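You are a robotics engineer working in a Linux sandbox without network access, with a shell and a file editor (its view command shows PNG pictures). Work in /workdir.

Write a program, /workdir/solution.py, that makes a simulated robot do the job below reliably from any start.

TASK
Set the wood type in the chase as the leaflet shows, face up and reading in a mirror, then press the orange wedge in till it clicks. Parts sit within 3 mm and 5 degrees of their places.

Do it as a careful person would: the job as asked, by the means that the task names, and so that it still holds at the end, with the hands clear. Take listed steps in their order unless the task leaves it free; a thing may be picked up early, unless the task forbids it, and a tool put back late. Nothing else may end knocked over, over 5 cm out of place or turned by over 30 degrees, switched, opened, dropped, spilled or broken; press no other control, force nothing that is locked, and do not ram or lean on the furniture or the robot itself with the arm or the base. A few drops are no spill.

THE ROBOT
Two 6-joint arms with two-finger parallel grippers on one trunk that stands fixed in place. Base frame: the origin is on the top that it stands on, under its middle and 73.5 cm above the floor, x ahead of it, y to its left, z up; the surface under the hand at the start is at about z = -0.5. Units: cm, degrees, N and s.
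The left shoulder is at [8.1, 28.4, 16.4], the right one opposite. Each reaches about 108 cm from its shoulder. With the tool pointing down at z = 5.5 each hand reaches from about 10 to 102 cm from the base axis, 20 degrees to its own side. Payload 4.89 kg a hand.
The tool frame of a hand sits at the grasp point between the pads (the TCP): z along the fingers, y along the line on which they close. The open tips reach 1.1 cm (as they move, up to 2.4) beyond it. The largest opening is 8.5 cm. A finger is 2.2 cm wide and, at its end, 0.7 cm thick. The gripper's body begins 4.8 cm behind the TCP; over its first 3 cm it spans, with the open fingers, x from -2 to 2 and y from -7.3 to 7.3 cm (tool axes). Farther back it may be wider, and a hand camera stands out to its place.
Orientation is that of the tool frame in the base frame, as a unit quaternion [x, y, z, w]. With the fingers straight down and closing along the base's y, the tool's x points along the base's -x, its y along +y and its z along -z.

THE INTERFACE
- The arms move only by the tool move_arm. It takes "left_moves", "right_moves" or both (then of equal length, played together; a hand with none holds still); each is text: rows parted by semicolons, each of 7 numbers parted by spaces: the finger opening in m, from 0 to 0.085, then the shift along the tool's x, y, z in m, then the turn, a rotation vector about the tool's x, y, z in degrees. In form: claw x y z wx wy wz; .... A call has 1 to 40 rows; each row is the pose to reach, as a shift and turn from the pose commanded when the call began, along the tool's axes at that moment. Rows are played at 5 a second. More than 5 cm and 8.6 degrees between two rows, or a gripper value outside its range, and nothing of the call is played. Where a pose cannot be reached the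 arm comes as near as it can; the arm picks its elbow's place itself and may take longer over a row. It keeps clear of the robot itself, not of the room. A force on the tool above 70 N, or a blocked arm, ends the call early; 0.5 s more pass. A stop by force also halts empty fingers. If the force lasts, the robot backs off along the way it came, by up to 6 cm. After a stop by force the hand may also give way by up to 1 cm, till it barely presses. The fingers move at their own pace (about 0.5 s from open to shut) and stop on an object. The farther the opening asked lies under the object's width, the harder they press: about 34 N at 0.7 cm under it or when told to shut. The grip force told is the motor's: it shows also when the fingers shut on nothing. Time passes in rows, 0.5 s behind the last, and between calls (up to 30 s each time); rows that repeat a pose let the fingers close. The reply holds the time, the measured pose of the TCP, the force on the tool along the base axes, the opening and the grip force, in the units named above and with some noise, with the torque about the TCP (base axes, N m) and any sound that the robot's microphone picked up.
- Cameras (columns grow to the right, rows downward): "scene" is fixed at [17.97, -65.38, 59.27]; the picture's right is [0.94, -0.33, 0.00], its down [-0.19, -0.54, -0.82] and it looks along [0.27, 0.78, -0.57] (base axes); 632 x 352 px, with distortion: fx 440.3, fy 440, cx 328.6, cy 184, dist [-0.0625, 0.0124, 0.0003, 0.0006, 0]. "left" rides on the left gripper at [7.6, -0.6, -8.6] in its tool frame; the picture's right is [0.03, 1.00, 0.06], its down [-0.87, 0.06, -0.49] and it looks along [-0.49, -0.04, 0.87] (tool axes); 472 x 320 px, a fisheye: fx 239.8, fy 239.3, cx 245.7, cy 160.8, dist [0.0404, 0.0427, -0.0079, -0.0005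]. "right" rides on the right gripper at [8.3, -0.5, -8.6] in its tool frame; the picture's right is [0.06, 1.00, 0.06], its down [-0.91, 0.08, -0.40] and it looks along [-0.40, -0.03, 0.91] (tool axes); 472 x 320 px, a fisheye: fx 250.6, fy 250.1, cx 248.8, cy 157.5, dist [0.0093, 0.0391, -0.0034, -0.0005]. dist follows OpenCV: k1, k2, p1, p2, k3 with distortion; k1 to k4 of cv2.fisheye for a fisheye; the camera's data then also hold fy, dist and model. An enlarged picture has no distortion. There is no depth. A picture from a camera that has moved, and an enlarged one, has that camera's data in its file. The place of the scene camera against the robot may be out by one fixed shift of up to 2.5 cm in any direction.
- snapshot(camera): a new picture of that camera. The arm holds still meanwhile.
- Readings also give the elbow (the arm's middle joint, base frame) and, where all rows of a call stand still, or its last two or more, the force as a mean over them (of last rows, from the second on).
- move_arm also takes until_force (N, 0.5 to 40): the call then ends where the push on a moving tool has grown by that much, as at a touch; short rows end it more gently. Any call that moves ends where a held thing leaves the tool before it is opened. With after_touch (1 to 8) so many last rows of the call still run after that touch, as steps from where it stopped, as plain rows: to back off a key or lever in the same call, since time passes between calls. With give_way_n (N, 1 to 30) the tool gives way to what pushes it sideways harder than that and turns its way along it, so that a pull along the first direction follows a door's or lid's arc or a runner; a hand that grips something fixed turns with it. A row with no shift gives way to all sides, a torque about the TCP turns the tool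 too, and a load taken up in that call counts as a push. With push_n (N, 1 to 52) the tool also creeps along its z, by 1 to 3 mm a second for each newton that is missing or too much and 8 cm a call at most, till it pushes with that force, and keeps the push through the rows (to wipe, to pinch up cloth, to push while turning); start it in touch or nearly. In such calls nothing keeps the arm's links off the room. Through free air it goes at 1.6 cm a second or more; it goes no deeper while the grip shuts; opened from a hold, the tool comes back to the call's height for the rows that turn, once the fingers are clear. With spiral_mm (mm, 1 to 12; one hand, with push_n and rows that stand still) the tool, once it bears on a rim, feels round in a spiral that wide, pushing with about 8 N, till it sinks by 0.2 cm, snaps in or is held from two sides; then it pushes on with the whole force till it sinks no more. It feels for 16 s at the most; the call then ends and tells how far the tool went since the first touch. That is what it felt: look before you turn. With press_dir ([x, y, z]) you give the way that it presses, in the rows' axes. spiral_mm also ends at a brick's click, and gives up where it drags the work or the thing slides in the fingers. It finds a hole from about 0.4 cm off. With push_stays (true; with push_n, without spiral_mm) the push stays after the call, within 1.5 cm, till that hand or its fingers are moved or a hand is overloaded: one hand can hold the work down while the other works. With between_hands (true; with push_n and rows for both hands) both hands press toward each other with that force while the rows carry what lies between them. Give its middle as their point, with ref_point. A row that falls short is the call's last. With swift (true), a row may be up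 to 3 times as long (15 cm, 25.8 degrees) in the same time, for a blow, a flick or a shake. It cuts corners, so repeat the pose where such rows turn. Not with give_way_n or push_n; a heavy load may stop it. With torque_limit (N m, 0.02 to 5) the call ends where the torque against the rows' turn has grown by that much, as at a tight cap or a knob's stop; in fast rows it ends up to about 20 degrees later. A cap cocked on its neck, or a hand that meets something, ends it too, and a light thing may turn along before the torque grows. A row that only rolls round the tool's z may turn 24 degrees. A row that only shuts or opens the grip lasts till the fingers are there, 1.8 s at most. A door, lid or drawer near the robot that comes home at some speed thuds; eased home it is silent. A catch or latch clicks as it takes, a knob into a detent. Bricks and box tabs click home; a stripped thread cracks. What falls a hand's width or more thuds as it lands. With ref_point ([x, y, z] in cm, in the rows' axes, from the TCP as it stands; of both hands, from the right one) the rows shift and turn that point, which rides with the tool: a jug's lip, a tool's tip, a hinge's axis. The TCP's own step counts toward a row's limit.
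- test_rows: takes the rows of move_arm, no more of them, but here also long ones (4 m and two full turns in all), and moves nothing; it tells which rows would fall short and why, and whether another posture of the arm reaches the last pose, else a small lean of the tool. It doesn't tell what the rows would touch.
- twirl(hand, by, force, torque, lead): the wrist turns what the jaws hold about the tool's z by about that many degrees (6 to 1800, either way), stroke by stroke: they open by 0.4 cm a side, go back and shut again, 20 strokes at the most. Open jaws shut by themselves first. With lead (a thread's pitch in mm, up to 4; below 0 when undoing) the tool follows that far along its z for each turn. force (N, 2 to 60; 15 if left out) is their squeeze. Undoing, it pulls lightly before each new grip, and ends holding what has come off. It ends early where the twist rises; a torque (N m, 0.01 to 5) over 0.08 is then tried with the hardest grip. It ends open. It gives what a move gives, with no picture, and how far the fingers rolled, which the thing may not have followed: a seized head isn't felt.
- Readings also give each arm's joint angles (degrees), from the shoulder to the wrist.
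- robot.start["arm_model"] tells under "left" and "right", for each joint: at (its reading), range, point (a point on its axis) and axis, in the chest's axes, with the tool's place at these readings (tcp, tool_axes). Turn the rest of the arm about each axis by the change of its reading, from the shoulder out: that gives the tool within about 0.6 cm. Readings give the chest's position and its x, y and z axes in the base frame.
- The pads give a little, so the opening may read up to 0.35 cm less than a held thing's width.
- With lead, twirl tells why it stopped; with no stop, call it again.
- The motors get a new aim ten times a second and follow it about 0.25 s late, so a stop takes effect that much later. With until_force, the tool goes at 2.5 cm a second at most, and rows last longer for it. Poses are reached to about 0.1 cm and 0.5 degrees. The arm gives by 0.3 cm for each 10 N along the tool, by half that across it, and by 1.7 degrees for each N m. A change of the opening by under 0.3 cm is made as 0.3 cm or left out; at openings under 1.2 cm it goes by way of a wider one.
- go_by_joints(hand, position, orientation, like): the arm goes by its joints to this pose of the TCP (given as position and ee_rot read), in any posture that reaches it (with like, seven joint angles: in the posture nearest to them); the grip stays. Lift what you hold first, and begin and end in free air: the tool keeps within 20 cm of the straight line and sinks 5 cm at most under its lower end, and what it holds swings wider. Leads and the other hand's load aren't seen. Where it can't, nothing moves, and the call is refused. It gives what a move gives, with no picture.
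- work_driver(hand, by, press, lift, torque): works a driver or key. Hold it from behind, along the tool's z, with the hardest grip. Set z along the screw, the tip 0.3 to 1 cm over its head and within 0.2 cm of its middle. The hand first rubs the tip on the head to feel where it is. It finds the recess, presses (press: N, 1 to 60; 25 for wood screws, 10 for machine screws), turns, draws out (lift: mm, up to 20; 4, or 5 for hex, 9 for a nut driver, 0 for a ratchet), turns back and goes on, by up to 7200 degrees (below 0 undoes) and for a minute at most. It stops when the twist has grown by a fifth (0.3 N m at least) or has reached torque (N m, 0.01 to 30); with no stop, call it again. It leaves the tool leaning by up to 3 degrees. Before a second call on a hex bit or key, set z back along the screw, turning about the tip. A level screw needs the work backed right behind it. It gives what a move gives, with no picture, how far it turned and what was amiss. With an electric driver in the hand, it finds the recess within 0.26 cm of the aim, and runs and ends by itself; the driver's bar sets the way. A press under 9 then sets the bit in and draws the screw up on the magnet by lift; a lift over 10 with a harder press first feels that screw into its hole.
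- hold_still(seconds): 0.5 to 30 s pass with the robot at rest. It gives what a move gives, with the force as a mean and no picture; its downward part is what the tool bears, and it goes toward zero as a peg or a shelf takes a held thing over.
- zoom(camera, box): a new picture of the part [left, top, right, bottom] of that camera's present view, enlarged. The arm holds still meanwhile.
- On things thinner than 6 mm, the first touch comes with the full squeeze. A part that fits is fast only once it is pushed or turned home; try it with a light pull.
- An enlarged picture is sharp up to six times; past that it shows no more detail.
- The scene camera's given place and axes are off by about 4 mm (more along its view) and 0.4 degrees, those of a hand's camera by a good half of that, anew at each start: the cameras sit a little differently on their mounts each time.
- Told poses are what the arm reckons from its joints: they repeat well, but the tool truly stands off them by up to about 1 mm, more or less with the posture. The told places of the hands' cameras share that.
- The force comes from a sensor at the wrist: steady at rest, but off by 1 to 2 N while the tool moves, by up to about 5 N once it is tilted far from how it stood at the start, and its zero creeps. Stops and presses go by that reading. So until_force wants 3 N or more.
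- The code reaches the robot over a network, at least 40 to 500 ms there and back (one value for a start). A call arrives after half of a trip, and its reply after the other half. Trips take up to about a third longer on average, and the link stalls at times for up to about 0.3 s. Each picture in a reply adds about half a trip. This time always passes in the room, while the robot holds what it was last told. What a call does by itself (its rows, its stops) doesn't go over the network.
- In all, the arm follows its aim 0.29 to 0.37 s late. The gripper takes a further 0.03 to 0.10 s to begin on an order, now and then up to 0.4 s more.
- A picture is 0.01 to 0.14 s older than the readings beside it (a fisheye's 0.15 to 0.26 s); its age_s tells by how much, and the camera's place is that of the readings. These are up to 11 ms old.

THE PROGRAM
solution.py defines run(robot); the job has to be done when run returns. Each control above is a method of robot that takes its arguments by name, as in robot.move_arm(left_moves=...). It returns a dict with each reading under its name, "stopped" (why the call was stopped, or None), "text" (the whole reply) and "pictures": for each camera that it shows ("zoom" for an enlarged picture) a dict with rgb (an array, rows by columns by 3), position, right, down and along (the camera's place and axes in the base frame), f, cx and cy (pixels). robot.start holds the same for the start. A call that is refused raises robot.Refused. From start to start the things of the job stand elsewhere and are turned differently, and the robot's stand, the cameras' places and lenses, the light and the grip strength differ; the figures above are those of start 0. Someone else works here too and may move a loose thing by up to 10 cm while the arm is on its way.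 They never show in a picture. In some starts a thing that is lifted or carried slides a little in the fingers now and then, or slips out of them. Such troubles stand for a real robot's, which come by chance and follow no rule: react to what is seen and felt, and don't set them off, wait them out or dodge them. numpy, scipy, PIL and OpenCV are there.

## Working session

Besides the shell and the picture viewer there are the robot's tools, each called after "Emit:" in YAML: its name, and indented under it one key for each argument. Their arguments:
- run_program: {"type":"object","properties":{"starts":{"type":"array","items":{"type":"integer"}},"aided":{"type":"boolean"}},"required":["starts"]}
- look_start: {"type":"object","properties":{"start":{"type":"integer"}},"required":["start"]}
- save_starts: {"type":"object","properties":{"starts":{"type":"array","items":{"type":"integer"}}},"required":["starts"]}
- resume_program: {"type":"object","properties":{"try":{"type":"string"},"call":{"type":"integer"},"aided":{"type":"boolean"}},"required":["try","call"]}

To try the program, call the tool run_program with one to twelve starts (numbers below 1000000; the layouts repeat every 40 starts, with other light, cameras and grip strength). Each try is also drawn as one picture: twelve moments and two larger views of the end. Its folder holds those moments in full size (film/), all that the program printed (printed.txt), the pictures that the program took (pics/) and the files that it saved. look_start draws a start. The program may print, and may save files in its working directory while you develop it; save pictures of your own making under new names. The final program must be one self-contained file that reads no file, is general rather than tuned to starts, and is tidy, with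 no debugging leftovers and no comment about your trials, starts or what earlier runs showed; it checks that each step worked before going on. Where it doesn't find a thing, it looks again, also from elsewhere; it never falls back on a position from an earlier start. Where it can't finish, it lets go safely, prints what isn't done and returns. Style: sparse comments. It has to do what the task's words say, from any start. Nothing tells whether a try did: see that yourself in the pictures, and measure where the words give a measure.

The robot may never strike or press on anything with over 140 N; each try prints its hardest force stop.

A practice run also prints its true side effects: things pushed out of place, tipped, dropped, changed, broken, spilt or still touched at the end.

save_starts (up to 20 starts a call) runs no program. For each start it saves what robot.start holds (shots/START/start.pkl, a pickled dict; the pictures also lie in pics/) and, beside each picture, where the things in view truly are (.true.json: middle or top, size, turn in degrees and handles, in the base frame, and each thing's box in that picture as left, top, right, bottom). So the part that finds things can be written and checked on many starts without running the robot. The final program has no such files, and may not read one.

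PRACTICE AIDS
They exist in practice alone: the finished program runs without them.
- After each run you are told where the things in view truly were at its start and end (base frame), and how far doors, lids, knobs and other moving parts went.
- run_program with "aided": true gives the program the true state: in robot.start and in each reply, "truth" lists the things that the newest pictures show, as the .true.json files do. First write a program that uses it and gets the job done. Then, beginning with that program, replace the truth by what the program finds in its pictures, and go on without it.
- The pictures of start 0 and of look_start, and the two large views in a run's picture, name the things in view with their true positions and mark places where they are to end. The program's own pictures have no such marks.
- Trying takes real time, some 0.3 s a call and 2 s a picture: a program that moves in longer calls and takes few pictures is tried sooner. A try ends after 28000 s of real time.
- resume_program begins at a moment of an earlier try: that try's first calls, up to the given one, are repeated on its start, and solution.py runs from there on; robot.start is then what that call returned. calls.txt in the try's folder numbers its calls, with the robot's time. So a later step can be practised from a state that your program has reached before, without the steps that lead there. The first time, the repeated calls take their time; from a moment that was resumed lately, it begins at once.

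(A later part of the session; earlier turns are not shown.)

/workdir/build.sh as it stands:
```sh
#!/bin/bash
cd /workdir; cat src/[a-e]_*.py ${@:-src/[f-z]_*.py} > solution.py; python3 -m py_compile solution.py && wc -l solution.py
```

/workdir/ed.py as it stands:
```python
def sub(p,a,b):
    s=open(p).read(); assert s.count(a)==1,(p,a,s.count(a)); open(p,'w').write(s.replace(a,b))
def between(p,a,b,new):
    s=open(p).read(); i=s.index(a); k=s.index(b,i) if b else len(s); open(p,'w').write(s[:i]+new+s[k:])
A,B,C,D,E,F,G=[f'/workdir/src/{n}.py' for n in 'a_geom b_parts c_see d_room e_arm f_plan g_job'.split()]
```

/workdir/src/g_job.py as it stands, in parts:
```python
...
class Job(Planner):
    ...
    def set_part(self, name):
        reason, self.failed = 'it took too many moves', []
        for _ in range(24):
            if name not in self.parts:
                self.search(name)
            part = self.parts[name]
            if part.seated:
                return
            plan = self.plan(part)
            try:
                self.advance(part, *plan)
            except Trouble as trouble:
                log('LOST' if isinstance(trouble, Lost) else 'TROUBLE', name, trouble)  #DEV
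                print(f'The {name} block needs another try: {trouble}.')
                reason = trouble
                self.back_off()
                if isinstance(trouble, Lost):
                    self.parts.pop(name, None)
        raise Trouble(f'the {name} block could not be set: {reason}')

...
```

```bash
cd /workdir && cat src/f_plan.py
```

```text
# ---------------------------------------------------------------- planning

POLE = np.array([[0.0, 0.0, z, 4.0] for z in range(0, 100, 5)])
PARKS = (5, 35, 65, -30, -60)
DARING = (0.0, 1.0, 2.0, 3.2)
APPROACH, LIFT, PLAY, HEADROOM = 5.5, 4.6, 1.3, 4.5


class Grip:
    """A hold on a part: the tool's pose in the part's frame, as planned and as measured, and the width held."""

    def __init__(self, tool, width):
        self.planned = self.tool = tool
        self.width, self.open = width, width + PLAY


def setting_grips(part):
    """From straight above and across the length, with the fingers behind the side that meets the line."""
    width = 2 * part.half[1]
    behind = min(0.0, part.half[0] - 1.1 - 0.3)
    tool = shift(behind, 0, SLOT_DEPTH * part.scale + 0.2 - part.half[2] + tip_depth(width))
    return [Grip(tool @ turn('z', spin) @ DOWN, width) for spin in (0, 180)]


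def moving_grips(part, attitude, turning):
    """Tilted grips across a level axis of a resting part, each with the attitude in which it is set down again.

    Turning ones bring the part a quarter turn nearer to upright. The last ones take it by its top or off centre.
    """
    up, top = np.round(attitude[2, :3]), part.half_height(attitude)
    tilts = (45, -45, 38, -38, 52, -52) if turning else (0, 15, -15, 28, -28, 40, -40, 50, -50)
    holds = [(tilt, max(0.0, 0.3 + 1.1 * np.sin(np.radians(abs(tilt))) - top), 0.0) for tilt in tilts]
    if not turning:
        holds += [(tilt, top - depth, 0.0) for depth in (0.55, 0.25) for tilt in tilts[:7]]
        holds += [(0, rise, aside) for rise in (0.1, top - 0.55) for aside in (0.6, -0.6)]
    for (tilt, rise, aside), axis, sign in itertools.product(holds, np.flatnonzero(up == 0), (1, -1)):
        across, width = sign * np.eye(3)[axis], 2 * part.half[axis]
        after = attitude @ nudge([0, 0, 0, *(-90 * turning * np.sign(tilt) * across)])
        if not turning or after[2, 2] > attitude[2, 2] + 0.5:
            relief = RELIEF * part.scale * (axis == 2 and part.name in GLYPHS)
            tip = frame(rise * up + relief / 2 * UP, np.transpose([np.cross(across, -up), across, -up]))
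            yield Grip(tip @ turn('y', tilt) @ shift(aside, 0, -tip_depth(width) - 0.15), width + relief), after


def detours(arm, goal, is_clear):
    """Grows random ways from the hand and from the goal, and yields the rows whenever two of them meet."""
    random = np.random.default_rng(0)
    spread = np.array([10.0, 10.0, 8.0, 14.0, 14.0, 60.0])
    trees = [[arm.aim]], [[goal]]
    for attempt in range(1500):
        own, opposite = trees[attempt % 2], trees[1 - attempt % 2]
        way = own[int(len(own) * random.random() ** 2)]
        posture = arm.posture(way[-1]) + spread * random.normal(0, random.uniform(0.2, 1.2), 6)
        via = arm.poses(posture * [1, 1, 1, 0.7, 0.7, 1])
        if is_clear(arm.sweep(way[-1], via)):
            own.append(way + [via])
            ends = arm.posture(np.array([way[-1] for way in opposite]))
            stops = own[-1] + opposite[np.argmin(norm((ends - arm.posture(via)) / spread))][::-1]
            if is_clear(arm.sweep(via, stops[len(own[-1])])):
                stops = stops[::-1] if attempt % 2 else stops
                yield np.concatenate([[*arm.sweep(a, b), b] for a, b in zip(stops, stops[1:])])


class Planner:
    """Knows where everything is and finds clear poses and ways for the arms."""

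    def __init__(self, robot):
        self.arms = [Arm(robot, 'left'), Arm(robot, 'right')]
        self.room = self.chase = self.setter = None
        self.parts = {}
        self.daring, self.failed = 0.0, []

    def other(self, arm):
        return self.arms[arm is self.arms[0]]

    def obstacles(self, skip):
        return self.chase.boxes() + [part.box() for part in self.parts.values() if part is not skip]

    def slacks(self, arm, poses, opening, other_pose, part=None, grip=None):
        """The slack of each pose (columns) against its reach and each obstacle (rows); below zero it is too near.

        The part is left out of the obstacles; with a grip it rides in the hand.
        """
        (upper, forearm, wrist), feasible = arm.links(poses)
        hand = arm.hand(poses, opening)
        moving = np.concatenate([upper[:, 3:], forearm, wrist, hand], 1)
        slack = [gaps(wrist, upper) - 4.6, gaps(hand, upper) - 3.8, gaps(hand, forearm) - 3.0, gaps(moving, POLE) - 1.0,
                 gaps(moving, self.other(arm).body(other_pose[None])) - 3.6, np.where(feasible, 9.0, -9.0)]
        if self.room is not None:
            moving = np.concatenate([moving, wrist - [0, 0, HEADROOM, 0]], 1)
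            slack.append(self.room.gap(moving) - 0.3)
            slack.append(3 * ((hand[..., 2] - hand[..., 3]).min(1) - self.room.table))
            if grip is not None:
                corners = carry(poses @ inv(grip.tool), CUBE * part.half)
                hand = np.concatenate([hand, np.pad(corners, [(0, 0), (0, 0), (0, 1)], constant_values=0.3)], 1)
                slack += [self.room.distance(corners).min(1), corners[..., 2].min(1) - self.room.table - 1.0]
            slack += [2 * (box_distance(hand[..., :3], *box) - hand[..., 3]).min(1) for box in self.obstacles(part)]
        return np.array(slack)

    def clearance(self, *situation, daring=0.0):
        """The least slack of each pose. Daring narrows the margins to the robot itself, which it keeps clear of anyway."""
        slacks = self.slacks(*situation)
        return np.minimum(slacks[:5].min(0) + daring, slacks[5:].min(0))

    def access(self, arm, poses, opening, other_pose, part, daring=0.0):
        """The slack for coming down to each of these poses and for rising from it."""
        stages = (poses, poses @ shift(z=-APPROACH / 2), poses @ shift(z=-APPROACH), shift(z=LIFT) @ poses)
        return np.min([self.clearance(arm, stage, opening, other_pose, part, daring=daring) for stage in stages], axis=0)

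    def routes(self, arm, goal, opening, part, grip, floor):
        """Clear ways to a pose: up, across and down, the lowest first, and then detours."""
        def is_clear(rows):
            return rows[:, 2, 3].min() > lowest - 0.5 and np.all(self.slacks(arm, rows, *situation).T >= needed)

        situation = opening, self.other(arm).aim, part, grip
        needed = np.minimum(1.0, self.slacks(arm, np.array([arm.aim, goal]), *situation).min(1) - 0.4)
        lowest = min(arm.aim[2, 3], goal[2, 3])
        if self.clearance(arm, goal[None], *situation, daring=DARING[-1]) < -0.4:
            return
        for rise, bulge in itertools.product((0, 3, 8, 15, 24, 34), (None, 0.0, 8.0, -8.0, 18.0)):
            start, end = (shift(z=max(0.0, max(floor, lowest) + rise - pose[2, 3])) @ pose for pose in (arm.aim, goal))
            rows = np.concatenate([in_rows(arm.aim, start, 4.0), start[None], arm.sweep(start, end, bulge),
                                   end[None], in_rows(end, goal, 3.0)])
            if is_clear(rows):
                yield rows
        yield from itertools.islice(detours(arm, goal, is_clear), 12)

    def route(self, arm, goal, opening, part=None, grip=None, floor=-np.inf):
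        """The first clear way that the robot agrees to, or None."""
        for rows in self.routes(arm, goal, opening, part, grip, floor):  #DEV
            if arm.can_follow(rows, opening): return rows  #DEV
            log('  vetoed', arm.side, origin(arm.aim), origin(goal), len(rows))  #DEV
        return None  #DEV
        ways = self.routes(arm, goal, opening, part, grip, floor)
        return next((rows for rows in ways if arm.can_follow(rows, opening)), None)

    def resting_poses(self, part, attitude):
        """Ways to set a part down on bare table where the setting hand can take it on, the handiest first."""
        room, seat = self.room, origin(self.chase.seat(part))
        park = self.other(self.setter).park(PARKS[0])
        spots = room.cells[::3, ::3][room.open_top[::3, ::3] > 4.5]
        spots = spots[np.min([box_distance(spots, *box) for box in self.obstacles(part)], axis=0) > 4.0]
        for _, tool in self.failed:
            spots = spots[norm(spots - origin(tool)) > 7.0]
        spots = spots[np.argsort(norm(spots - seat) + 0.6 * norm(spots - origin(part.pose)))][:150]
        grip = max(setting_grips(part), key=lambda grip: self.seat_access(self.setter, part, grip, park))
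        above = frame(spots + 8 * UP) @ DOWN
        spots = spots[self.clearance(self.setter, above, grip.open, park, part) > 2.0][:40]
        places = frame(spots + UP * part.half_height(attitude))
        places = (places[:, None] @ turn('z', np.arange(0, 360, 30)) @ attitude).reshape(-1, 4, 4)
        grips = [grip] if attitude[2, 2] > 0.9 else [grip for grip, _ in moving_grips(part, attitude, True)][:2]
        if len(places):
            slack = [self.access(self.setter, places @ grip.tool, grip.open, park, part) for grip in grips]
            places = places[np.max(slack, axis=0) > 0.6]
        return places

    def takes(self, arm, pose, grip, other_pose, part):
        """The slack for taking a part at this pose; none where that has failed before or would catch a second part."""
        tool = pose @ grip.tool
        jaws = carry(tool, lattice([-1.1, 1.1], around(grip.width / 2, 0.3), tip_depth(grip.width) - np.array([0.1, 0.6])))
        if any(side == arm.side and alike(tool, old, 1.0, 5.0) for side, old in self.failed):
            return -1.0
        if self.daring < DARING[-1] and any(box_distance(jaws, *box).min() < 0.05 for box in self.obstacles(part)[3:]):
            return -1.0
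        return self.access(arm, tool[None], grip.open, other_pose, part, self.daring)[0]

    def seat_access(self, arm, part, grip, other_pose):
        poses = shift(z=np.array([2.5, 6.5])) @ self.chase.seat(part) @ grip.tool
        return self.clearance(arm, poses, grip.open, other_pose, part, daring=self.daring).min()

    def direct_plan(self, arm, part, other_pose):
        """A grip that takes the part from where it stands to its seat; a reversible part may be turned about."""
        if part.pose[2, 2] < 0.9:
            return None
        options = []
        for spin in (0, 180)[:1 + (part.name in REVERSIBLE)]:
            pose = part.pose @ turn('z', spin)
            for penalty, grip in zip((0.0, 0.5), setting_grips(part)):
                slack = min(self.takes(arm, pose, grip, other_pose, part), self.seat_access(arm, part, grip, other_pose))
                if slack > 0:
                    options.append((min(slack, 1.5) - penalty, pose, grip))
        return max(options, key=lambda option: option[0])[1:] if options else None

    def relay_plan(self, arm, part, other_pose, turning, known):
        """A grip and a place to which it can move the part, or turn it a quarter toward upright."""
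        options = []
        for grip, attitude in moving_grips(part, levelled(frame(rotation=part.pose[:3, :3])), turning):
            slack = self.takes(arm, part.pose, grip, other_pose, part)
            if slack > 0:
                options.append((min(slack, 0.6) - 0.01 * len(options), grip, attitude))
        for _, grip, attitude in sorted(options, key=lambda option: -option[0]):
            key = tuple(np.round(attitude[2, :3]))
            places = known[key] = known[key] if key in known else self.resting_poses(part, attitude)
            if len(places):
                places = places[self.access(arm, places @ grip.tool, grip.open, other_pose, part) > 0.3]
            if len(places):
                swing = np.abs(arm.posture(places @ grip.tool) - arm.posture(part.pose @ grip.tool))[:, 3:].sum(1)
                return grip, places[np.argmin(swing + 0.5 * np.arange(len(places)))]
        return None

    def parks(self, arm):
        """The arm's parks that are clear of the room."""
        poses = np.array([arm.park(heading) for heading in PARKS])
        slack = self.clearance(arm, poses, 8.5, self.other(arm).park(PARKS[1]))
        return poses[slack >= min(0.0, slack.max())]

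    def plan(self, part):
        """(arm, park of the other arm, grip, place on the table or None for the seat) for the part's next move."""
        known = {}
        for self.daring, self.failed in [(daring, self.failed) for daring in DARING] + [(DARING[-1], [])]:
            parks = [park for park in self.parks(self.other(self.setter))
                     if any(self.seat_access(self.setter, part, grip, park) > 0 for grip in setting_grips(part))]
            if not parks:
                continue
            for park in parks:
                direct = self.direct_plan(self.setter, part, park)
                if direct:
                    part.pose, grip = direct
                    return self.setter, park, grip, None
            for turning, arm in itertools.product((True, False), (self.setter, self.other(self.setter))):
                for park in self.parks(self.other(arm)) if levelled(part.pose)[2, 2] < 0.5 or not turning else []:
                    relay = self.relay_plan(arm, part, park, turning, known)
                    if relay:
                        return arm, park, *relay
        raise Trouble(f'no hand can reach the {part.name} block')

    def choose_setter(self):
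        """The arm that reaches both ends of the slot and can take the most blocks straight there."""
        def merit(arm):
            parks = self.parks(self.other(arm))
            seats = min(max(self.seat_access(arm, part, grip, park) for grip in setting_grips(part) for park in parks)
                        for part in (Part(name, self.chase.scale) for name in LINE + ['wedge']))
            parts = [self.parts[name] for name in LINE if name in self.parts]
            return min(seats, 2.5), sum(self.direct_plan(arm, part, parks[0]) is not None for part in parts)

        self.setter = max(self.arms, key=merit)
```

```bash
cd /workdir && cat t51.py && (python3 t51.py 0 > /tmp/p0.txt & python3 t51.py 1 > /tmp/p1.txt; wait; cat /tmp/p0.txt /tmp/p1.txt | cut -c1-250)
```

```text
from off import *
for f in sorted(glob.glob('stock/*.pkl'),key=lambda f:int(f[6:-4]))[int(sys.argv[1])::2]:
    j,s=state(f); j.wide_views=[v for v in s['views'] if v.fisheye is not None]; j.cleared=[p.box() for p in j.parts.values()]; j.map_room(); j.choose_setter(); out=[]
    for n in LINE:
        if n not in j.parts: continue
        p=j.parts[n]; j.failed=[]
        try:
            arm,park,grip,place=j.plan(p)
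            if place is not None or j.daring: out.append(f"{n}:{arm.side[0]}{np.degrees(np.arccos(min(1,-(p.pose@grip.tool)[2,2]))):.0f}"+'!'*int(j.daring))
        except Trouble: out.append(n+':FAIL')
        p.pose=j.chase.seat(p); p.seated=True
    print(f[6:-4],j.setter.side[0],*out)
0 l O:l15
2 r
4 l O:l50!! U:l28
6 l heart:l28 Y:l15 O:l28 U:l0
8 l H:l15
10 r
12 l K:l15 O:l50!!
14 l N:l15
16 l T:l50
18 l T:l28 N:l15
20 r
22 l N:l15
24 l A:l28 Y:l15
26 l N:l15
28 l A:l0
30 r
32 r H:r50!!
34 l N:l28
36 l N:l28 O:l15
38 l A:l50! O:l28
1 r U:r40
3 r heart:r15
5 r N:r15
7 r
9 l T:l15 H:l0
11 r O:r15
13 l T:l15 H:l15! heart:l28 O:l15
15 l N:l15 U:l15
17 r A:r15
19 l
21 l A:l15 K:l40 Y:l15
23 r H:r40
25 r T:r15 heart:r15 Y:r15 U:r40
27 r H:r15 A:r28 U:r15
29 r A:r40
31 l H:l28
33 r
35 l O:l15
37 l Y:l40
39 l heart:l15
```

```bash
cd /workdir && cat src/e_arm.py
```

```text
# ---------------------------------------------------------------- the arms

def tip_depth(opening):
    """How far the fingertips reach beyond the tool's origin."""
    return np.sqrt(5.72 ** 2 - (opening / 2 - 0.57) ** 2) - 3.3


def hand_balls(opening):
    """The hand as balls (x, y, z, radius) in the tool frame."""
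    inner, tip = opening / 2, tip_depth(opening)
    side = [(x, inner + 0.35, tip - back, 0.38) for x in (-0.8, 0.0, 0.8) for back in (0.33, 1.1)]
    side += [(0, inner + 0.8, tip - 2.4, 1.1), (0, inner + 1.2, tip - 4.4, 1.4), (0, 3.9 + 0.18 * opening, -6.0, 1.8)]
    body = [(0, 0, -8.2, 3.8), (0, 0, -12.5, 3.9), (0, 0, -17.0, 4.1), (8.1, 0, -10.2, 2.6), (4.8, 0, -11.0, 2.0),
            (-4.0, 0, -10.5, 2.3)]
    return np.array(side + [(x, -y, z, r) for x, y, z, r in side] + body)


def gaps(balls, others):
    """The least gap between two sets of balls, for each pose."""
    apart = norm(balls[..., :, None, :3] - others[..., None, :, :3])
    return (apart - balls[..., :, None, 3] - others[..., None, :, 3]).min((-1, -2))


def in_rows(start, goal, stride, spin=7.5):
    """Even steps along the straight line from one pose to another."""
    step = step_of(inv(start) @ goal)
    count = int(max(norm(step[:3]) / stride, norm(step[3:]) / spin)) + 1
    return start @ nudge(np.arange(1, count + 1)[:, None] * step / count)


class Arm:
    UPPER, FOREARM, WRIST, HAND, OFFSET = 42.5, 39.2, 10.0, 24.2, 13.4

    def __init__(self, robot, side):
        self.robot, self.side = robot, side
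        self.base = np.array(robot.start['arm_model'][side]['point'][0]) + robot.start['chest position']
        self.inward = -np.sign(self.base[1])
        self.opening = min(8.5, robot.start[side + '_width'])
        self.note(robot.start)
        self.aim = self.pose
        self.lens = View(robot.start['pictures'][side], side)
        self.bracket = inv(self.pose) @ self.lens.told
        self.correction = np.eye(4)
        self.clicked = False

    def mount(self, correction):
        self.correction = correction

    def note(self, reply):
        self.reply = reply
        self.pose = frame(self.reading('position'), Rotation.from_quat(self.reading('ee_rot')).as_matrix())

    def reading(self, name):
        return np.array(self.reply[f'{self.side}_{name}'], float)

    def is_loaded(self):
        return self.reading('width') > self.opening + 0.4

    def heading(self, wrist):
        return bearing(wrist) - self.inward * np.degrees(np.arcsin(np.minimum(1, self.OFFSET / norm(wrist[..., :2]))))

    def posture(self, poses):
        """The wrist's place from the shoulder (3 numbers) and the hand's pitch, lean and roll against the arm."""
        wrist = origin(poses) - self.HAND * poses[..., :3, 2] - self.base
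        relative = (turn('z', -self.heading(wrist)) @ poses @ DOWN)[..., :3, :3]
        return np.concatenate([wrist, Rotation.from_matrix(relative).as_euler('YXZ', degrees=True)], -1)

    def poses(self, postures):
        wrist = postures[..., :3]
        relative = frame(rotation=Rotation.from_euler('YXZ', postures[..., 3:], degrees=True).as_matrix())
        return frame(wrist + self.base) @ turn('z', self.heading(wrist)) @ relative @ DOWN @ shift(z=self.HAND)

    def links(self, poses):
        """Balls for shoulder and upper arm, for the forearm and for the wrist, and which poses are in reach."""
        posture = self.posture(poses)
        swing = turn('z', self.heading(posture[:, :3]))
        ahead, inward, tool = swing[:, :3, 0], self.inward * swing[:, :3, 1], poses[:, :3, 2]
        link = unit(np.cross(tool, swing[:, :3, 1]))
        end = posture[:, :3] - self.WRIST * link - self.OFFSET * inward
        reach = norm(end)
        bend = np.arccos(np.clip((self.UPPER ** 2 + reach ** 2 - self.FOREARM ** 2) / (2 * self.UPPER * reach), -1, 1))
        rise = np.arctan2(end[:, 2], np.sum(end * ahead, -1)) + bend
        elbow = self.UPPER * (np.cos(rise)[:, None] * ahead + np.sin(rise)[:, None] * UP)
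        groups = (
            [(0 * elbow - 11 * UP, 7.3), (0 * elbow - 5 * UP, 6.0), (0 * elbow, 6.0), (7 * inward, 6.0), (15 * inward, 6.0)]
            + [(k * elbow + 13.8 * inward, 5.3) for k in np.linspace(0.14, 1, 7)] + [(elbow + 7 * inward, 5.8)],
            [(elbow + inward, 5.8)] + [(elbow + k * (end - elbow) + 0.7 * inward, 4.1) for k in np.linspace(0.14, 1, 7)],
            [(end + k * inward, 4.2) for k in (-1.5, 6.5, 13.4)] + [(posture[:, :3] - 5 * link, 4.1)]
            + [(posture[:, :3] + k * tool, 4.2) for k in (-2.0, 3.0)])
        balls = [np.stack([np.c_[centre + self.base, np.full(len(poses), radius)] for centre, radius in group], 1)
                 for group in groups]
        feasible = ((reach > 14) & (reach < self.UPPER + self.FOREARM - 1.5) & (norm(posture[:, :2]) > 19)
                    & (np.abs(posture[:, 5]) < 170) & (np.abs(posture[:, 4]) < 68))
        return balls, feasible

    def hand(self, poses, opening):
        balls = hand_balls(opening)
        return np.concatenate([carry(poses, balls[:, :3]), np.broadcast_to(balls[:, 3:], (len(poses), len(balls), 1))], -1)

    def body(self, poses):
        return np.concatenate([*self.links(poses)[0], self.hand(poses, 8.5)], 1)

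    def sweep(self, start, goal, bulge=None):
        """Rows from one pose to another: straight, or with a bulge, round the shoulder."""
        first, last = self.posture(start), self.posture(goal)
        share = np.linspace(0, 1, 200)[:, None]
        postures = first + share * (last - first)
        if bulge is not None:
            angle = np.radians(bearing(first) + share * (bearing(last) - bearing(first)))
            radius = norm(first[:2]) + share * (norm(last[:2]) - norm(first[:2])) + bulge * np.sin(np.pi * share)
            postures[:, :2] = radius * np.c_[np.cos(angle), np.sin(angle)]
        postures[:, 2] += np.linspace(start[2, 3], goal[2, 3], 200) - self.poses(postures)[:, 2, 3]
        poses = self.poses(postures)
        steps = step_of(inv(poses[:-1]) @ poses[1:])
        effort = np.r_[0, np.cumsum(np.maximum(norm(steps[:, :3]) / 4.0, norm(steps[:, 3:]) / 7.5) + 1e-9)]
        marks = np.linspace(0, effort[-1], int(effort[-1]) + 2)[1:]
        return self.poses(np.transpose([np.interp(marks, effort, column) for column in postures.T]))

    def moves(self, poses, opening):
        steps = step_of(inv(self.aim) @ poses) / [100, 100, 100, 1, 1, 1]
        for last, spin in zip(steps[:, 3:], steps[1:, 3:]):
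            spin -= 360 * unit(spin) * (norm(spin - last) > 180)
        rows = (' '.join(f'{value:.5f}' for value in (opening / 100, *step)) for step in steps)
        return {self.side + '_moves': ';'.join(rows)}

    def call(self, control, **arguments):
        try:
            return control(**arguments)
        except self.robot.Refused as refusal:
            log('  ! refused', refusal)  #DEV
            raise Blocked(f'the robot refused: {refusal}') from refusal

    def can_follow(self, poses, opening):
        picks = np.linspace(0, len(poses) - 1, min(len(poses), 40)).round().astype(int)
        try:
            return not self.robot.test_rows(**self.moves(poses[picks], opening)).get(self.side + ' hand would fall short')
        except self.robot.Refused:
            log('  ! test refused')  #DEV
            return True

    def play(self, poses, opening=None, rest=2, **options):
        """Moves through the poses, rests at the last for some rows and tells whether it was stopped on the way."""
        self.opening = self.opening if opening is None else opening
        poses = np.reshape(poses, (-1, 4, 4))
        poses = np.concatenate([poses] + [poses[-1:]] * rest)
        for chunk in np.array_split(poses, len(poses) // 22 + 1):
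            self.note(self.call(self.robot.move_arm, **self.moves(chunk, self.opening), **options))
            self.aim = chunk[-1]
            self.clicked |= any(word in str(self.reply.get('heard')) for word in ('click', 'snap'))
            odd = {k: v for k, v in self.reply.items() if not k.startswith(('left', 'right', 'chest', 'text', 'pict', 'stop', 'time', 'truth', 'hardest', 'head'))}  #DEV
            if odd or (self.reply['stopped'] and 'as much as was asked' not in self.reply['stopped']) or 'out of reach' in self.reply['text']: log('  !', self.reply['stopped'], odd, [l for l in self.reply['text'].splitlines() if 'out of reach' in l])  #DEV
            if self.reply['stopped'] or 'out of reach' in self.reply['text']:
                self.aim = self.pose
                return True
        return False

    def line(self, goal, stride=3.0, **options):
        return self.play(in_rows(self.aim, goal, stride), **options)

    def grip(self, opening):
        self.play(self.aim, opening, rest=3)

    def snapshot(self):
        reply = self.call(self.robot.snapshot, camera=self.side)
        return View(reply['pictures'][self.side], self.side).mount(self.correction)

    def zoom(self, box):
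        reply = self.call(self.robot.zoom, camera=self.side, box=[int(value) for value in box])
        self.aim = self.pose
        return View(reply['pictures']['zoom'], self.side, self.fingers()).mount(self.correction)

    def zoom_at(self, point, radius):
        self.lens.told = self.pose @ self.bracket
        half = np.clip(radius * self.lens.mount(self.correction).resolution(point), 40, min(self.lens.size) / 2 - 1)
        middle = np.clip(self.lens.project(point), half, self.lens.size - half)
        return self.zoom([*(middle - half), *(middle + half)])

    def fingers(self):
        """Boxes round the two fingers."""
        width = float(self.reading('width'))
        return [(self.pose @ shift(0, side * (width / 2 + 1.0), tip_depth(width) - 3.5), np.array([1.2, 1.04, 3.6]))
                for side in (1, -1)]

    def park(self, heading):
        """A pose high over the table; a positive heading points away from the other arm."""
        wrist = carry(turn('z', -self.inward * heading), [41.0, self.inward * self.OFFSET, 62.0])
        return self.poses(np.r_[wrist, 0.0, 0.0, 0.0])
```

```bash
cd /workdir && python3 - <<'E'
from ed import *
sub(G,"        for _ in range(24):\n","        for _ in range(36):\n")
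E
./build.sh; rm -rf runs/02* runs/030*
```

```text
1793 solution.py
```

Emit:
run_program:
  starts: [164,204,244,172,212,252,192,232,272,173,158,176]

```text
start 164: the program ran to its end; ended at 700 s after 363 calls; force stops 0; side effects: none; picture: runs/034_start164/film.png
truly, at the start (base frame, cm): letter t type block middle [5.9, 13.1, 0.4], turned 31.0 degrees; letter h type block middle [19.4, 17.2, 0.4], turned -128.0 degrees; letter a type block middle [40.8, 38.6, 0.4], turned -121.0 degrees; letter n type block middle [33.2, -2.9, 0.4], turned -35.0 degrees; letter k type block middle [43.7, 15.5, 0.4], turned 114.0 degrees; heart type block middle [25.9, 20.2, 0.4], turned 115.0 degrees; letter y type block middle [40.4, 21.9, 0.4], turned 66.0 degrees; letter o type block middle [16.3, 39.2, 0.4], turned 95.0 degrees; letter u type block middle [8.6, -12.1, 0.4], turned -132.0 degrees; lock wedge middle [21.0, -1.9, 0.0], turned 166.0 degrees; type leaflet middle [61.2, 17.6, 13.3], turned -95.0 degrees; letter e type block middle [41.5, 49.6, 0.2], turned 96.0 degrees; letter l type block middle [42.7, -11.7, 0.7], turned -119.0 degrees; yellow ribbon spool middle [41.7, -22.2, 2.3], turned 54.0 degrees; blue ribbon spool middle [38.3, -26.8, 2.3], turned 54.0 degrees
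truly, at the end (base frame, cm): letter t type block middle [31.4, 9.1, 1.2], turned -95.0 degrees; letter h type block middle [31.5, 11.2, 1.2], turned 85.0 degrees; letter a type block middle [31.8, 13.5, 1.2], turned -95.0 degrees; letter n type block middle [32.0, 15.8, 1.2], turned -95.0 degrees; letter k type block middle [32.2, 18.1, 1.2], turned -95.0 degrees; heart type block middle [32.4, 20.6, 1.2], turned -95.0 degrees; letter y type block middle [32.6, 23.0, 1.2], turned -95.0 degrees; letter o type block middle [32.8, 25.3, 1.2], turned 85.0 degrees; letter u type block middle [33.1, 27.6, 1.2], turned -95.0 degrees; lock wedge middle [33.2, 29.6, 1.1], turned 85.0 degrees
The line is set and the wedge has clicked in.

start 204: the program ran to its end; ended at 657 s after 370 calls; force stops 0; side effects: none; picture: runs/034_start204/film.png
truly, at the start (base frame, cm): letter t type block middle [5.9, 13.1, 0.4], turned 31.0 degrees; letter h type block middle [19.4, 17.2, 0.4], turned -128.0 degrees; letter a type block middle [40.8, 38.6, 0.4], turned -121.0 degrees; letter n type block middle [33.2, -2.9, 0.4], turned -35.0 degrees; letter k type block middle [43.7, 15.5, 0.4], turned 114.0 degrees; heart type block middle [25.9, 20.2, 0.4], turned 115.0 degrees; letter y type block middle [40.4, 21.9, 0.4], turned 66.0 degrees; letter o type block middle [16.3, 39.2, 0.4], turned 95.0 degrees; letter u type block middle [8.6, -12.1, 0.4], turned -132.0 degrees; lock wedge middle [21.0, -1.9, 0.0], turned 166.0 degrees; type leaflet middle [61.2, 17.6, 13.3], turned -95.0 degrees; letter e type block middle [41.5, 49.6, 0.2], turned 96.0 degrees; letter l type block middle [42.7, -11.7, 0.7], turned -119.0 degrees; yellow ribbon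 spool middle [41.7, -22.2, 2.3], turned 54.0 degrees; dispenser cheek middle [27.3, -18.0, 3.2], turned 15.0 degrees; blue ribbon spool middle [38.3, -26.8, 2.3], turned 54.0 degrees
truly, at the end (base frame, cm): letter t type block middle [31.4, 9.1, 1.2], turned -95.0 degrees; letter h type block middle [31.5, 11.2, 1.2], turned 85.0 degrees; letter a type block middle [31.7, 13.5, 1.2], turned -95.0 degrees; letter n type block middle [32.0, 15.8, 1.2], turned -95.0 degrees; letter k type block middle [32.1, 18.1, 1.2], turned -95.0 degrees; heart type block middle [32.4, 20.6, 1.2], turned -95.0 degrees; letter y type block middle [32.6, 23.0, 1.2], turned -95.0 degrees; letter o type block middle [32.9, 25.3, 1.2], turned -95.0 degrees; letter u type block middle [33.1, 27.6, 1.2], turned -95.0 degrees; lock wedge middle [33.2, 29.6, 1.1], turned 84.0 degrees
The line is set and the wedge has clicked in.

start 244: the program ran to its end; ended at 707 s after 390 calls; force stops 0; side effects: none; picture: runs/034_start244/film.png
truly, at the start (base frame, cm): letter t type block middle [5.9, 13.1, 0.4], turned 31.0 degrees; letter h type block middle [19.4, 17.2, 0.4], turned -128.0 degrees; letter a type block middle [40.8, 38.6, 0.4], turned -121.0 degrees; letter n type block middle [33.2, -2.9, 0.4], turned -35.0 degrees; letter k type block middle [43.7, 15.5, 0.4], turned 114.0 degrees; heart type block middle [25.9, 20.2, 0.4], turned 115.0 degrees; letter y type block middle [40.4, 21.9, 0.4], turned 66.0 degrees; letter o type block middle [16.3, 39.2, 0.4], turned 95.0 degrees; letter u type block middle [8.6, -12.1, 0.4], turned -132.0 degrees; lock wedge middle [21.0, -1.9, 0.0], turned 166.0 degrees; letter e type block middle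 [41.5, 49.6, 0.2], turned 96.0 degrees; type leaflet middle [61.2, 17.6, 13.3], turned -95.0 degrees; letter l type block middle [42.7, -11.7, 0.7], turned -119.0 degrees; dispenser cheek middle [27.3, -18.0, 3.2], turned 15.0 degrees; yellow ribbon spool middle [41.7, -22.2, 2.3], turned 54.0 degrees; dispenser cheek middle [21.9, -19.5, 3.2], turned 15.0 degrees
truly, at the end (base frame, cm): letter t type block middle [31.3, 9.1, 1.2], turned -95.0 degrees; letter h type block middle [31.5, 11.2, 1.2], turned 85.0 degrees; letter a type block middle [31.8, 13.5, 1.2], turned -95.0 degrees; letter n type block middle [32.0, 15.8, 1.2], turned -95.0 degrees; letter k type block middle [32.2, 18.1, 1.2], turned -95.0 degrees; heart type block middle [32.4, 20.6, 1.2], turned -95.0 degrees; letter y type block middle [32.6, 23.1, 1.2], turned -95.0 degrees; letter o type block middle [32.8, 25.4, 1.2], turned -95.0 degrees; letter u type block middle [33.1, 27.6, 1.2], turned -95.0 degrees; lock wedge middle [33.2, 29.6, 1.1], turned -95.0 degrees
The Y block needs another try: it was not gripped.
The Y block needs another try: it was not where it had been.
The line is set and the wedge has clicked in.

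start 172: the program ran to its end; ended at 688 s after 377 calls; force stops 0; side effects: none; picture: runs/034_start172/film.png
truly, at the start (base frame, cm): letter t type block middle [44.6, 23.7, 0.5], turned 75.0 degrees; letter h type block middle [45.8, 63.1, 0.5], turned -44.0 degrees; letter a type block middle [21.6, 64.3, 0.5], turned -26.0 degrees; letter n type block middle [45.5, 57.8, 0.5], turned -103.0 degrees; letter k type block middle [31.7, 79.4, 0.5], turned 52.0 degrees; heart type block middle [50.1, 71.8, 0.5], turned -163.0 degrees; letter y type block middle [35.4, 40.4, 0.5], turned 12.0 degrees; letter o type block middle [15.2, 48.7, 0.5], turned -103.0 degrees; letter u type block middle [52.5, 62.0, 0.5], turned -1.0 degrees; lock wedge middle [25.3, 39.8, 0.2], turned -42.0 degrees; blue ribbon spool middle [39.7, 5.1, 3.1], turned 88.0 degrees; red ribbon spool middle [39.5, -0.7, 3.1], turned 88.0 degrees; yellow ribbon spool middle [39.9, 10.6, 3.0], turned 88.0 degrees; dispenser leaflet middle [52.4, -14.9, 11.8], turned -108.0 degrees; spool rest middle [39.7, 4.7, 0.3], turned -92.0 degrees; dispenser cheek middle [27.4, 17.6, 3.1], turned -13.0 degrees
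truly, at the end (base frame, cm): letter t type block middle [36.7, 48.6, 1.3], turned -104.0 degrees; letter h type block middle [37.1, 50.6, 1.3], turned 76.0 degrees; letter a type block middle [37.7, 52.7, 1.3], turned -104.0 degrees; letter n type block middle [38.3, 54.9, 1.3], turned 76.0 degrees; letter k type block middle [38.8, 57.0, 1.3], turned -104.0 degrees; heart type block middle [39.3, 59.3, 1.3], turned -104.0 degrees; letter y type block middle [39.9, 61.6, 1.3], turned -104.0 degrees; letter o type block middle [40.5, 63.7, 1.3], turned 76.0 degrees; letter u type block middle [41.0, 65.8, 1.3], turned -104.0 degrees; lock wedge middle [41.5, 67.7, 1.3], turned -104.0 degrees
The T block needs another try: it was not where it had been.
The line is set and the wedge has clicked in.

start 212: the program ran to its end; ended at 716 s after 354 calls; force stops 0; side effects: none; picture: runs/034_start212/film.png
truly, at the start (base frame, cm): letter t type block middle [44.6, 23.7, 0.5], turned 75.0 degrees; letter h type block middle [45.8, 63.1, 0.5], turned -44.0 degrees; letter a type block middle [21.6, 64.3, 0.5], turned -26.0 degrees; letter n type block middle [45.5, 57.8, 0.5], turned -103.0 degrees; letter k type block middle [31.7, 79.4, 0.5], turned 52.0 degrees; heart type block middle [50.1, 71.8, 0.5], turned -163.0 degrees; letter y type block middle [35.4, 40.4, 0.5], turned 12.0 degrees; letter o type block middle [15.2, 48.7, 0.5], turned -103.0 degrees; letter u type block middle [52.5, 62.0, 0.5], turned -1.0 degrees; lock wedge middle [25.3, 39.8, 0.2], turned -42.0 degrees; yellow ribbon spool middle [39.9, 10.6, 3.0], turned 88.0 degrees; blue ribbon spool middle [39.7, 5.1, 3.1], turned 88.0 degrees; red ribbon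 spool middle [39.5, -0.7, 3.1], turned 88.0 degrees; spool rest middle [39.7, 4.7, 0.3], turned -92.0 degrees; dispenser leaflet middle [52.4, -14.9, 11.8], turned -108.0 degrees; dispenser cheek middle [27.4, 17.6, 3.1], turned -13.0 degrees
truly, at the end (base frame, cm): letter t type block middle [36.6, 48.6, 1.3], turned -104.0 degrees; letter h type block middle [37.2, 50.6, 1.3], turned 76.0 degrees; letter a type block middle [37.7, 52.7, 1.3], turned -104.0 degrees; letter n type block middle [38.3, 54.9, 1.3], turned 76.0 degrees; letter k type block middle [38.8, 57.0, 1.3], turned -104.0 degrees; heart type block middle [39.4, 59.3, 1.3], turned -104.0 degrees; letter y type block middle [39.9, 61.6, 1.3], turned -104.0 degrees; letter o type block middle [40.4, 63.7, 1.3], turned 76.0 degrees; letter u type block middle [41.0, 65.8, 1.3], turned -104.0 degrees; lock wedge middle [41.5, 67.7, 1.3], turned 76.0 degrees
The line is set and the wedge has clicked in.

start 252: the program ran to its end; ended at 678 s after 361 calls; force stops 0; side effects: none; picture: runs/034_start252/film.png
truly, at the start (base frame, cm): letter t type block middle [44.6, 23.7, 0.5], turned 75.0 degrees; letter h type block middle [45.8, 63.1, 0.5], turned -44.0 degrees; letter a type block middle [21.6, 64.3, 0.5], turned -26.0 degrees; letter n type block middle [45.5, 57.8, 0.5], turned -103.0 degrees; letter k type block middle [31.7, 79.4, 0.5], turned 52.0 degrees; heart type block middle [50.1, 71.8, 0.5], turned -163.0 degrees; letter y type block middle [35.4, 40.4, 0.5], turned 12.0 degrees; letter o type block middle [15.2, 48.7, 0.5], turned -103.0 degrees; letter u type block middle [52.5, 62.0, 0.5], turned -1.0 degrees; lock wedge middle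 [25.3, 39.8, 0.2], turned -42.0 degrees; yellow ribbon spool middle [39.9, 10.6, 3.0], turned 88.0 degrees; blue ribbon spool middle [39.7, 5.1, 3.1], turned 88.0 degrees; red ribbon spool middle [39.5, -0.7, 3.1], turned 88.0 degrees; spool rest middle [39.7, 4.7, 0.3], turned -92.0 degrees; dispenser leaflet middle [52.4, -14.9, 11.8], turned -108.0 degrees; dispenser cheek middle [27.4, 17.6, 3.1], turned -13.0 degrees
truly, at the end (base frame, cm): letter t type block middle [36.7, 48.6, 1.3], turned -104.0 degrees; letter h type block middle [37.2, 50.6, 1.3], turned 76.0 degrees; letter a type block middle [37.7, 52.7, 1.3], turned -104.0 degrees; letter n type block middle [38.2, 54.9, 1.3], turned 76.0 degrees; letter k type block middle [38.8, 57.0, 1.3], turned -104.0 degrees; heart type block middle [39.3, 59.3, 1.3], turned -104.0 degrees; letter y type block middle [39.9, 61.6, 1.3], turned -104.0 degrees; letter o type block middle [40.5, 63.7, 1.3], turned 76.0 degrees; letter u type block middle [41.0, 65.8, 1.3], turned -104.0 degrees; lock wedge middle [41.5, 67.7, 1.3], turned -104.0 degrees
The line is set and the wedge has clicked in.

start 192: the program ran to its end; ended at 679 s after 373 calls; force stops 0; side effects: none; picture: runs/034_start192/film.png
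truly, at the start (base frame, cm): letter t type block middle [13.9, -16.3, 0.6], turned -114.0 degrees; letter h type block middle [18.0, 39.9, 0.6], turned -77.0 degrees; letter a type block middle [31.6, 28.1, 0.6], turned -109.0 degrees; letter n type block middle [13.1, -2.2, 0.6], turned 120.0 degrees; letter k type block middle [27.7, -18.2, 0.6], turned -78.0 degrees; heart type block middle [19.8, 15.6, 0.6], turned 12.0 degrees; letter y type block middle [32.4, 19.6, 0.6], turned 23.0 degrees; letter o type block middle [37.6, 7.6, 0.6], turned -21.0 degrees; letter u type block middle [43.8, -2.3, 0.6], turned 142.0 degrees; lock wedge middle [28.2, -22.5, 0.2], turned -101.0 degrees; yellow ribbon spool middle [48.3, -32.3, 2.9], turned 102.0 degrees; blue ribbon spool middle [49.5, -38.2, 2.6], turned 102.0 degrees; type leaflet middle [57.5, 12.8, 12.4], turned -79.0 degrees; red ribbon spool middle [50.9, -44.5, 3.0], turned 102.0 degrees; spool rest middle [49.6, -38.6, 0.3], turned -78.0 degrees; letter l type block middle [44.7, -19.6, 0.6], turned -92.0 degrees
truly, at the end (base frame, cm): letter t type block middle [29.9, -4.0, 1.4], turned -79.0 degrees; letter h type block middle [29.5, -1.9, 1.4], turned 101.0 degrees; letter a type block middle [29.2, 0.4, 1.4], turned -79.0 degrees; letter n type block middle [28.7, 2.7, 1.4], turned -79.0 degrees; letter k type block middle [28.3, 4.9, 1.4], turned -79.0 degrees; heart type block middle [27.8, 7.4, 1.4], turned -79.0 degrees; letter y type block middle [27.3, 9.8, 1.4], turned -79.0 degrees; letter o type block middle [26.9, 12.1, 1.4], turned 101.0 degrees; letter u type block middle [26.5, 14.3, 1.4], turned -80.0 degrees; lock wedge middle [26.1, 16.3, 1.4], turned 101.0 degrees
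The Y block needs another try: it was not gripped.
The Y block needs another try: it was not where it had been.
The line is set and the wedge has clicked in.

start 232: the program ran to its end; ended at 689 s after 362 calls; force stops 0; side effects: none; picture: runs/034_start232/film.png
truly, at the start (base frame, cm): letter t type block middle [13.9, -16.3, 0.6], turned -114.0 degrees; letter h type block middle [18.0, 39.9, 0.6], turned -77.0 degrees; letter a type block middle [31.6, 28.1, 0.6], turned -109.0 degrees; letter n type block middle [13.1, -2.2, 0.6], turned 120.0 degrees; letter k type block middle [27.7, -18.2, 0.6], turned -78.0 degrees; heart type block middle [19.8, 15.6, 0.6], turned 12.0 degrees; letter y type block middle [32.4, 19.6, 0.6], turned 23.0 degrees; letter o type block middle [37.6, 7.6, 0.6], turned -21.0 degrees; letter u type block middle [43.8, -2.3, 0.6], turned 142.0 degrees; lock wedge middle [28.2, -22.5, 0.2], turned -101.0 degrees; type leaflet middle [57.5, 12.8, 12.4], turned -79.0 degrees; letter l type block middle [44.7, -19.6, 0.6], turned -92.0 degrees; yellow ribbon spool middle [48.3, -32.3, 2.9], turned 102.0 degrees; letter e type block middle [24.5, 33.3, 0.6], turned -17.0 degrees; dispenser cheek middle [39.3, -33.0, 3.1], turned 14.0 degrees; blue ribbon spool middle [49.5, -38.2, 2.6], turned 102.0 degrees
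truly, at the end (base frame, cm): letter t type block middle [29.9, -4.0, 1.4], turned -79.0 degrees; letter h type block middle [29.5, -1.9, 1.4], turned 101.0 degrees; letter a type block middle [29.2, 0.4, 1.4], turned -79.0 degrees; letter n type block middle [28.7, 2.7, 1.4], turned -79.0 degrees; letter k type block middle [28.3, 4.9, 1.4], turned -79.0 degrees; heart type block middle [27.8, 7.4, 1.4], turned -79.0 degrees; letter y type block middle [27.4, 9.8, 1.4], turned -79.0 degrees; letter o type block middle [26.9, 12.1, 1.4], turned 101.0 degrees; letter u type block middle [26.5, 14.3, 1.4], turned -79.0 degrees; lock wedge middle [26.1, 16.3, 1.4], turned 101.0 degrees
The K block needs another try: it was not where it had been.
The line is set and the wedge has clicked in.

start 272: the program ran to its end; ended at 820 s after 371 calls; force stops 0; side effects: none; picture: runs/034_start272/film.png
truly, at the start (base frame, cm): letter t type block middle [13.9, -16.3, 0.6], turned -114.0 degrees; letter h type block middle [18.0, 39.9, 0.6], turned -77.0 degrees; letter a type block middle [31.6, 28.1, 0.6], turned -109.0 degrees; letter n type block middle [13.1, -2.2, 0.6], turned 120.0 degrees; letter k type block middle [27.7, -18.2, 0.6], turned -78.0 degrees; heart type block middle [19.8, 15.6, 0.6], turned 12.0 degrees; letter y type block middle [32.4, 19.6, 0.6], turned 23.0 degrees; letter o type block middle [37.6, 7.5, 0.6], turned -21.0 degrees; letter u type block middle [43.8, -2.3, 0.6], turned 142.0 degrees; lock wedge middle [28.2, -22.5, 0.2], turned -101.0 degrees; type leaflet middle [57.5, 12.8, 12.4], turned -79.0 degrees; letter l type block middle [44.7, -19.6, 0.6], turned -92.0 degrees; yellow ribbon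 spool middle [48.2, -32.3, 2.9], turned 102.0 degrees; dispenser cheek middle [39.3, -33.0, 3.1], turned 14.0 degrees; blue ribbon spool middle [49.5, -38.2, 2.6], turned 102.0 degrees; spool rest middle [49.6, -38.6, 0.3], turned -78.0 degrees
truly, at the end (base frame, cm): letter t type block middle [30.0, -4.0, 1.4], turned -79.0 degrees; letter h type block middle [29.5, -1.9, 1.4], turned 101.0 degrees; letter a type block middle [29.1, 0.4, 1.4], turned -79.0 degrees; letter n type block middle [28.7, 2.7, 1.4], turned -79.0 degrees; letter k type block middle [28.3, 4.9, 1.4], turned -79.0 degrees; heart type block middle [27.8, 7.4, 1.4], turned -79.0 degrees; letter y type block middle [27.3, 9.8, 1.4], turned -79.0 degrees; letter o type block middle [26.9, 12.1, 1.4], turned 101.0 degrees; letter u type block middle [26.5, 14.3, 1.4], turned -79.0 degrees; lock wedge middle [26.1, 16.3, 1.4], turned -79.0 degrees
The U block needs another try: it left the fingers.
The line is set and the wedge has clicked in.

start 173: the program ran to its end; ended at 842 s after 472 calls; force stops 0; side effects: none; picture: runs/034_start173/film.png
truly, at the start (base frame, cm): letter t type block middle [24.2, 19.8, 0.8], turned 153.0 degrees; letter h type block middle [7.2, 58.7, 0.8], turned 154.0 degrees; letter a type block middle [19.5, 3.5, 0.8], turned -172.0 degrees; letter n type block middle [37.3, 6.4, 0.8], turned -104.0 degrees; letter k type block middle [39.1, 19.4, 0.8], turned 4.0 degrees; heart type block middle [21.5, 31.1, 0.8], turned 2.0 degrees; letter y type block middle [26.4, 4.3, 0.8], turned 87.0 degrees; letter o type block middle [23.7, 51.6, 0.8], turned -37.0 degrees; letter u type block middle [18.8, 21.2, 0.8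], turned 71.0 degrees; lock wedge middle [27.2, -3.0, 0.5], turned -92.0 degrees; letter l type block middle [39.9, -7.4, 0.8], turned -121.0 degrees; type leaflet middle [56.9, 23.5, 13.7], turned -86.0 degrees; letter e type block middle [30.7, 59.1, 0.8], turned -34.0 degrees; yellow ribbon spool middle [48.7, -18.0, 3.1], turned 127.0 degrees; blue ribbon spool middle [48.8, -23.3, 3.1], turned -98.0 degrees; dispenser cheek middle [30.1, -18.7, 3.3], turned 47.0 degrees
truly, at the end (base frame, cm): letter t type block middle [30.2, 13.4, 1.6], turned -84.0 degrees; letter h type block middle [29.9, 15.5, 1.6], turned -84.0 degrees; letter a type block middle [29.7, 17.7, 1.6], turned -84.0 degrees; letter n type block middle [29.4, 20.0, 1.6], turned 96.0 degrees; letter k type block middle [29.2, 22.2, 1.6], turned -84.0 degrees; heart type block middle [29.0, 24.6, 1.6], turned -84.0 degrees; letter y type block middle [28.7, 27.0, 1.6], turned -84.0 degrees; letter o type block middle [28.4, 29.2, 1.6], turned 96.0 degrees; letter u type block middle [28.2, 31.4, 1.6], turned -84.0 degrees; lock wedge middle [28.0, 33.3, 1.6], turned -84.0 degrees
The N block needs another try: it left the fingers.
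The line is set and the wedge has clicked in.

start 158: the program ran to its end; ended at 757 s after 400 calls; force stops 0; side effects: none; picture: runs/034_start158/film.png
truly, at the start (base frame, cm): letter t type block middle [50.6, 52.0, 0.3], turned -100.0 degrees; letter h type block middle [48.7, 62.2, 0.3], turned -137.0 degrees; letter a type block middle [17.1, 36.2, 0.3], turned 9.0 degrees; letter n type block middle [44.2, 44.3, 0.3], turned 28.0 degrees; letter k type block middle [41.4, 13.5, 0.3], turned 88.0 degrees; heart type block middle [35.6, 72.0, 0.3], turned -2.0 degrees; letter y type block middle [34.6, 58.1, 0.3], turned -38.0 degrees; letter o type block middle [22.3, 41.5, 0.3], turned 160.0 degrees; letter u type block middle [47.2, 34.1, 0.3], turned -158.0 degrees; lock wedge middle [41.8, 29.6, -0.1], turned -12.0 degrees; blue ribbon spool middle [41.3, -0.4, 2.5], turned -106.0 degrees; yellow ribbon spool middle [43.0, 5.3, 2.7], turned 74.0 degrees; red ribbon spool middle [39.6, -6.5, 2.8], turned 74.0 degrees; dispenser cheek middle [29.6, 2.6, 2.8], turned -34.0 degrees; dispenser cheek middle [25.3, 5.5, 2.8], turned -34.0 degrees; spool rest middle [41.2, -0.8, 0.0], turned -106.0 degrees
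truly, at the end (base frame, cm): letter t type block middle [33.6, 32.1, 1.1], turned -103.0 degrees; letter h type block middle [34.0, 34.2, 1.1], turned 77.0 degrees; letter a type block middle [34.6, 36.5, 1.1], turned -103.0 degrees; letter n type block middle [35.1, 38.9, 1.1], turned -103.0 degrees; letter k type block middle [35.6, 41.1, 1.1], turned -103.0 degrees; heart type block middle [36.2, 43.6, 1.1], turned -103.0 degrees; letter y type block middle [36.8, 46.1, 1.1], turned -103.0 degrees; letter o type block middle [37.3, 48.3, 1.1], turned -103.0 degrees; letter u type block middle [37.8, 50.6, 1.1], turned -103.0 degrees; lock wedge middle [38.3, 52.6, 1.1], turned 77.0 degrees
The U block needs another try: it was not where it had been.
The line is set and the wedge has clicked in.

start 176: the program ran to its end; ended at 599 s after 356 calls; force stops 0; side effects: none; picture: runs/034_start176/film.png
truly, at the start (base frame, cm): letter t type block middle [17.4, 33.8, 0.2], turned -78.0 degrees; letter h type block middle [36.0, 28.3, 0.2], turned -106.0 degrees; letter a type block middle [21.8, -0.8, 0.2], turned -89.0 degrees; letter n type block middle [17.2, -19.9, 0.2], turned 103.0 degrees; letter k type block middle [18.8, 5.2, 0.2], turned 54.0 degrees; heart type block middle [37.9, 5.4, 0.2], turned -74.0 degrees; letter y type block middle [45.4, -10.2, 0.2], turned -141.0 degrees; letter o type block middle [41.1, -4.7, 0.2], turned 106.0 degrees; letter u type block middle [38.4, 14.2, 0.2], turned 110.0 degrees; lock wedge middle [44.1, 11.0, -0.1], turned -2.0 degrees; type leaflet middle [61.9, 5.7, 11.9], turned -91.0 degrees; letter e type block middle [30.3, 35.9, 0.2], turned -59.0 degrees; letter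 l type block middle [35.7, -21.8, 0.0], turned -76.0 degrees; yellow ribbon spool middle [46.0, -32.7, 2.8], turned 80.0 degrees; dispenser cheek middle [29.3, -29.3, 3.0], turned -38.0 degrees; dispenser cheek middle [33.7, -32.6, 3.0], turned -38.0 degrees
truly, at the end (base frame, cm): letter t type block middle [31.0, -5.8, 1.0], turned -87.0 degrees; letter h type block middle [30.8, -3.7, 1.0], turned 93.0 degrees; letter a type block middle [30.7, -1.5, 1.0], turned -87.0 degrees; letter n type block middle [30.6, 0.8, 1.0], turned -87.0 degrees; letter k type block middle [30.5, 3.1, 1.0], turned -87.0 degrees; heart type block middle [30.4, 5.5, 1.0], turned -87.0 degrees; letter y type block middle [30.2, 7.9, 1.0], turned -87.0 degrees; letter o type block middle [30.1, 10.2, 1.0], turned -87.0 degrees; letter u type block middle [30.0, 12.4, 1.0], turned -87.0 degrees; lock wedge middle [29.9, 14.4, 1.0], turned -87.0 degrees
The line is set and the wedge has clicked in.
```

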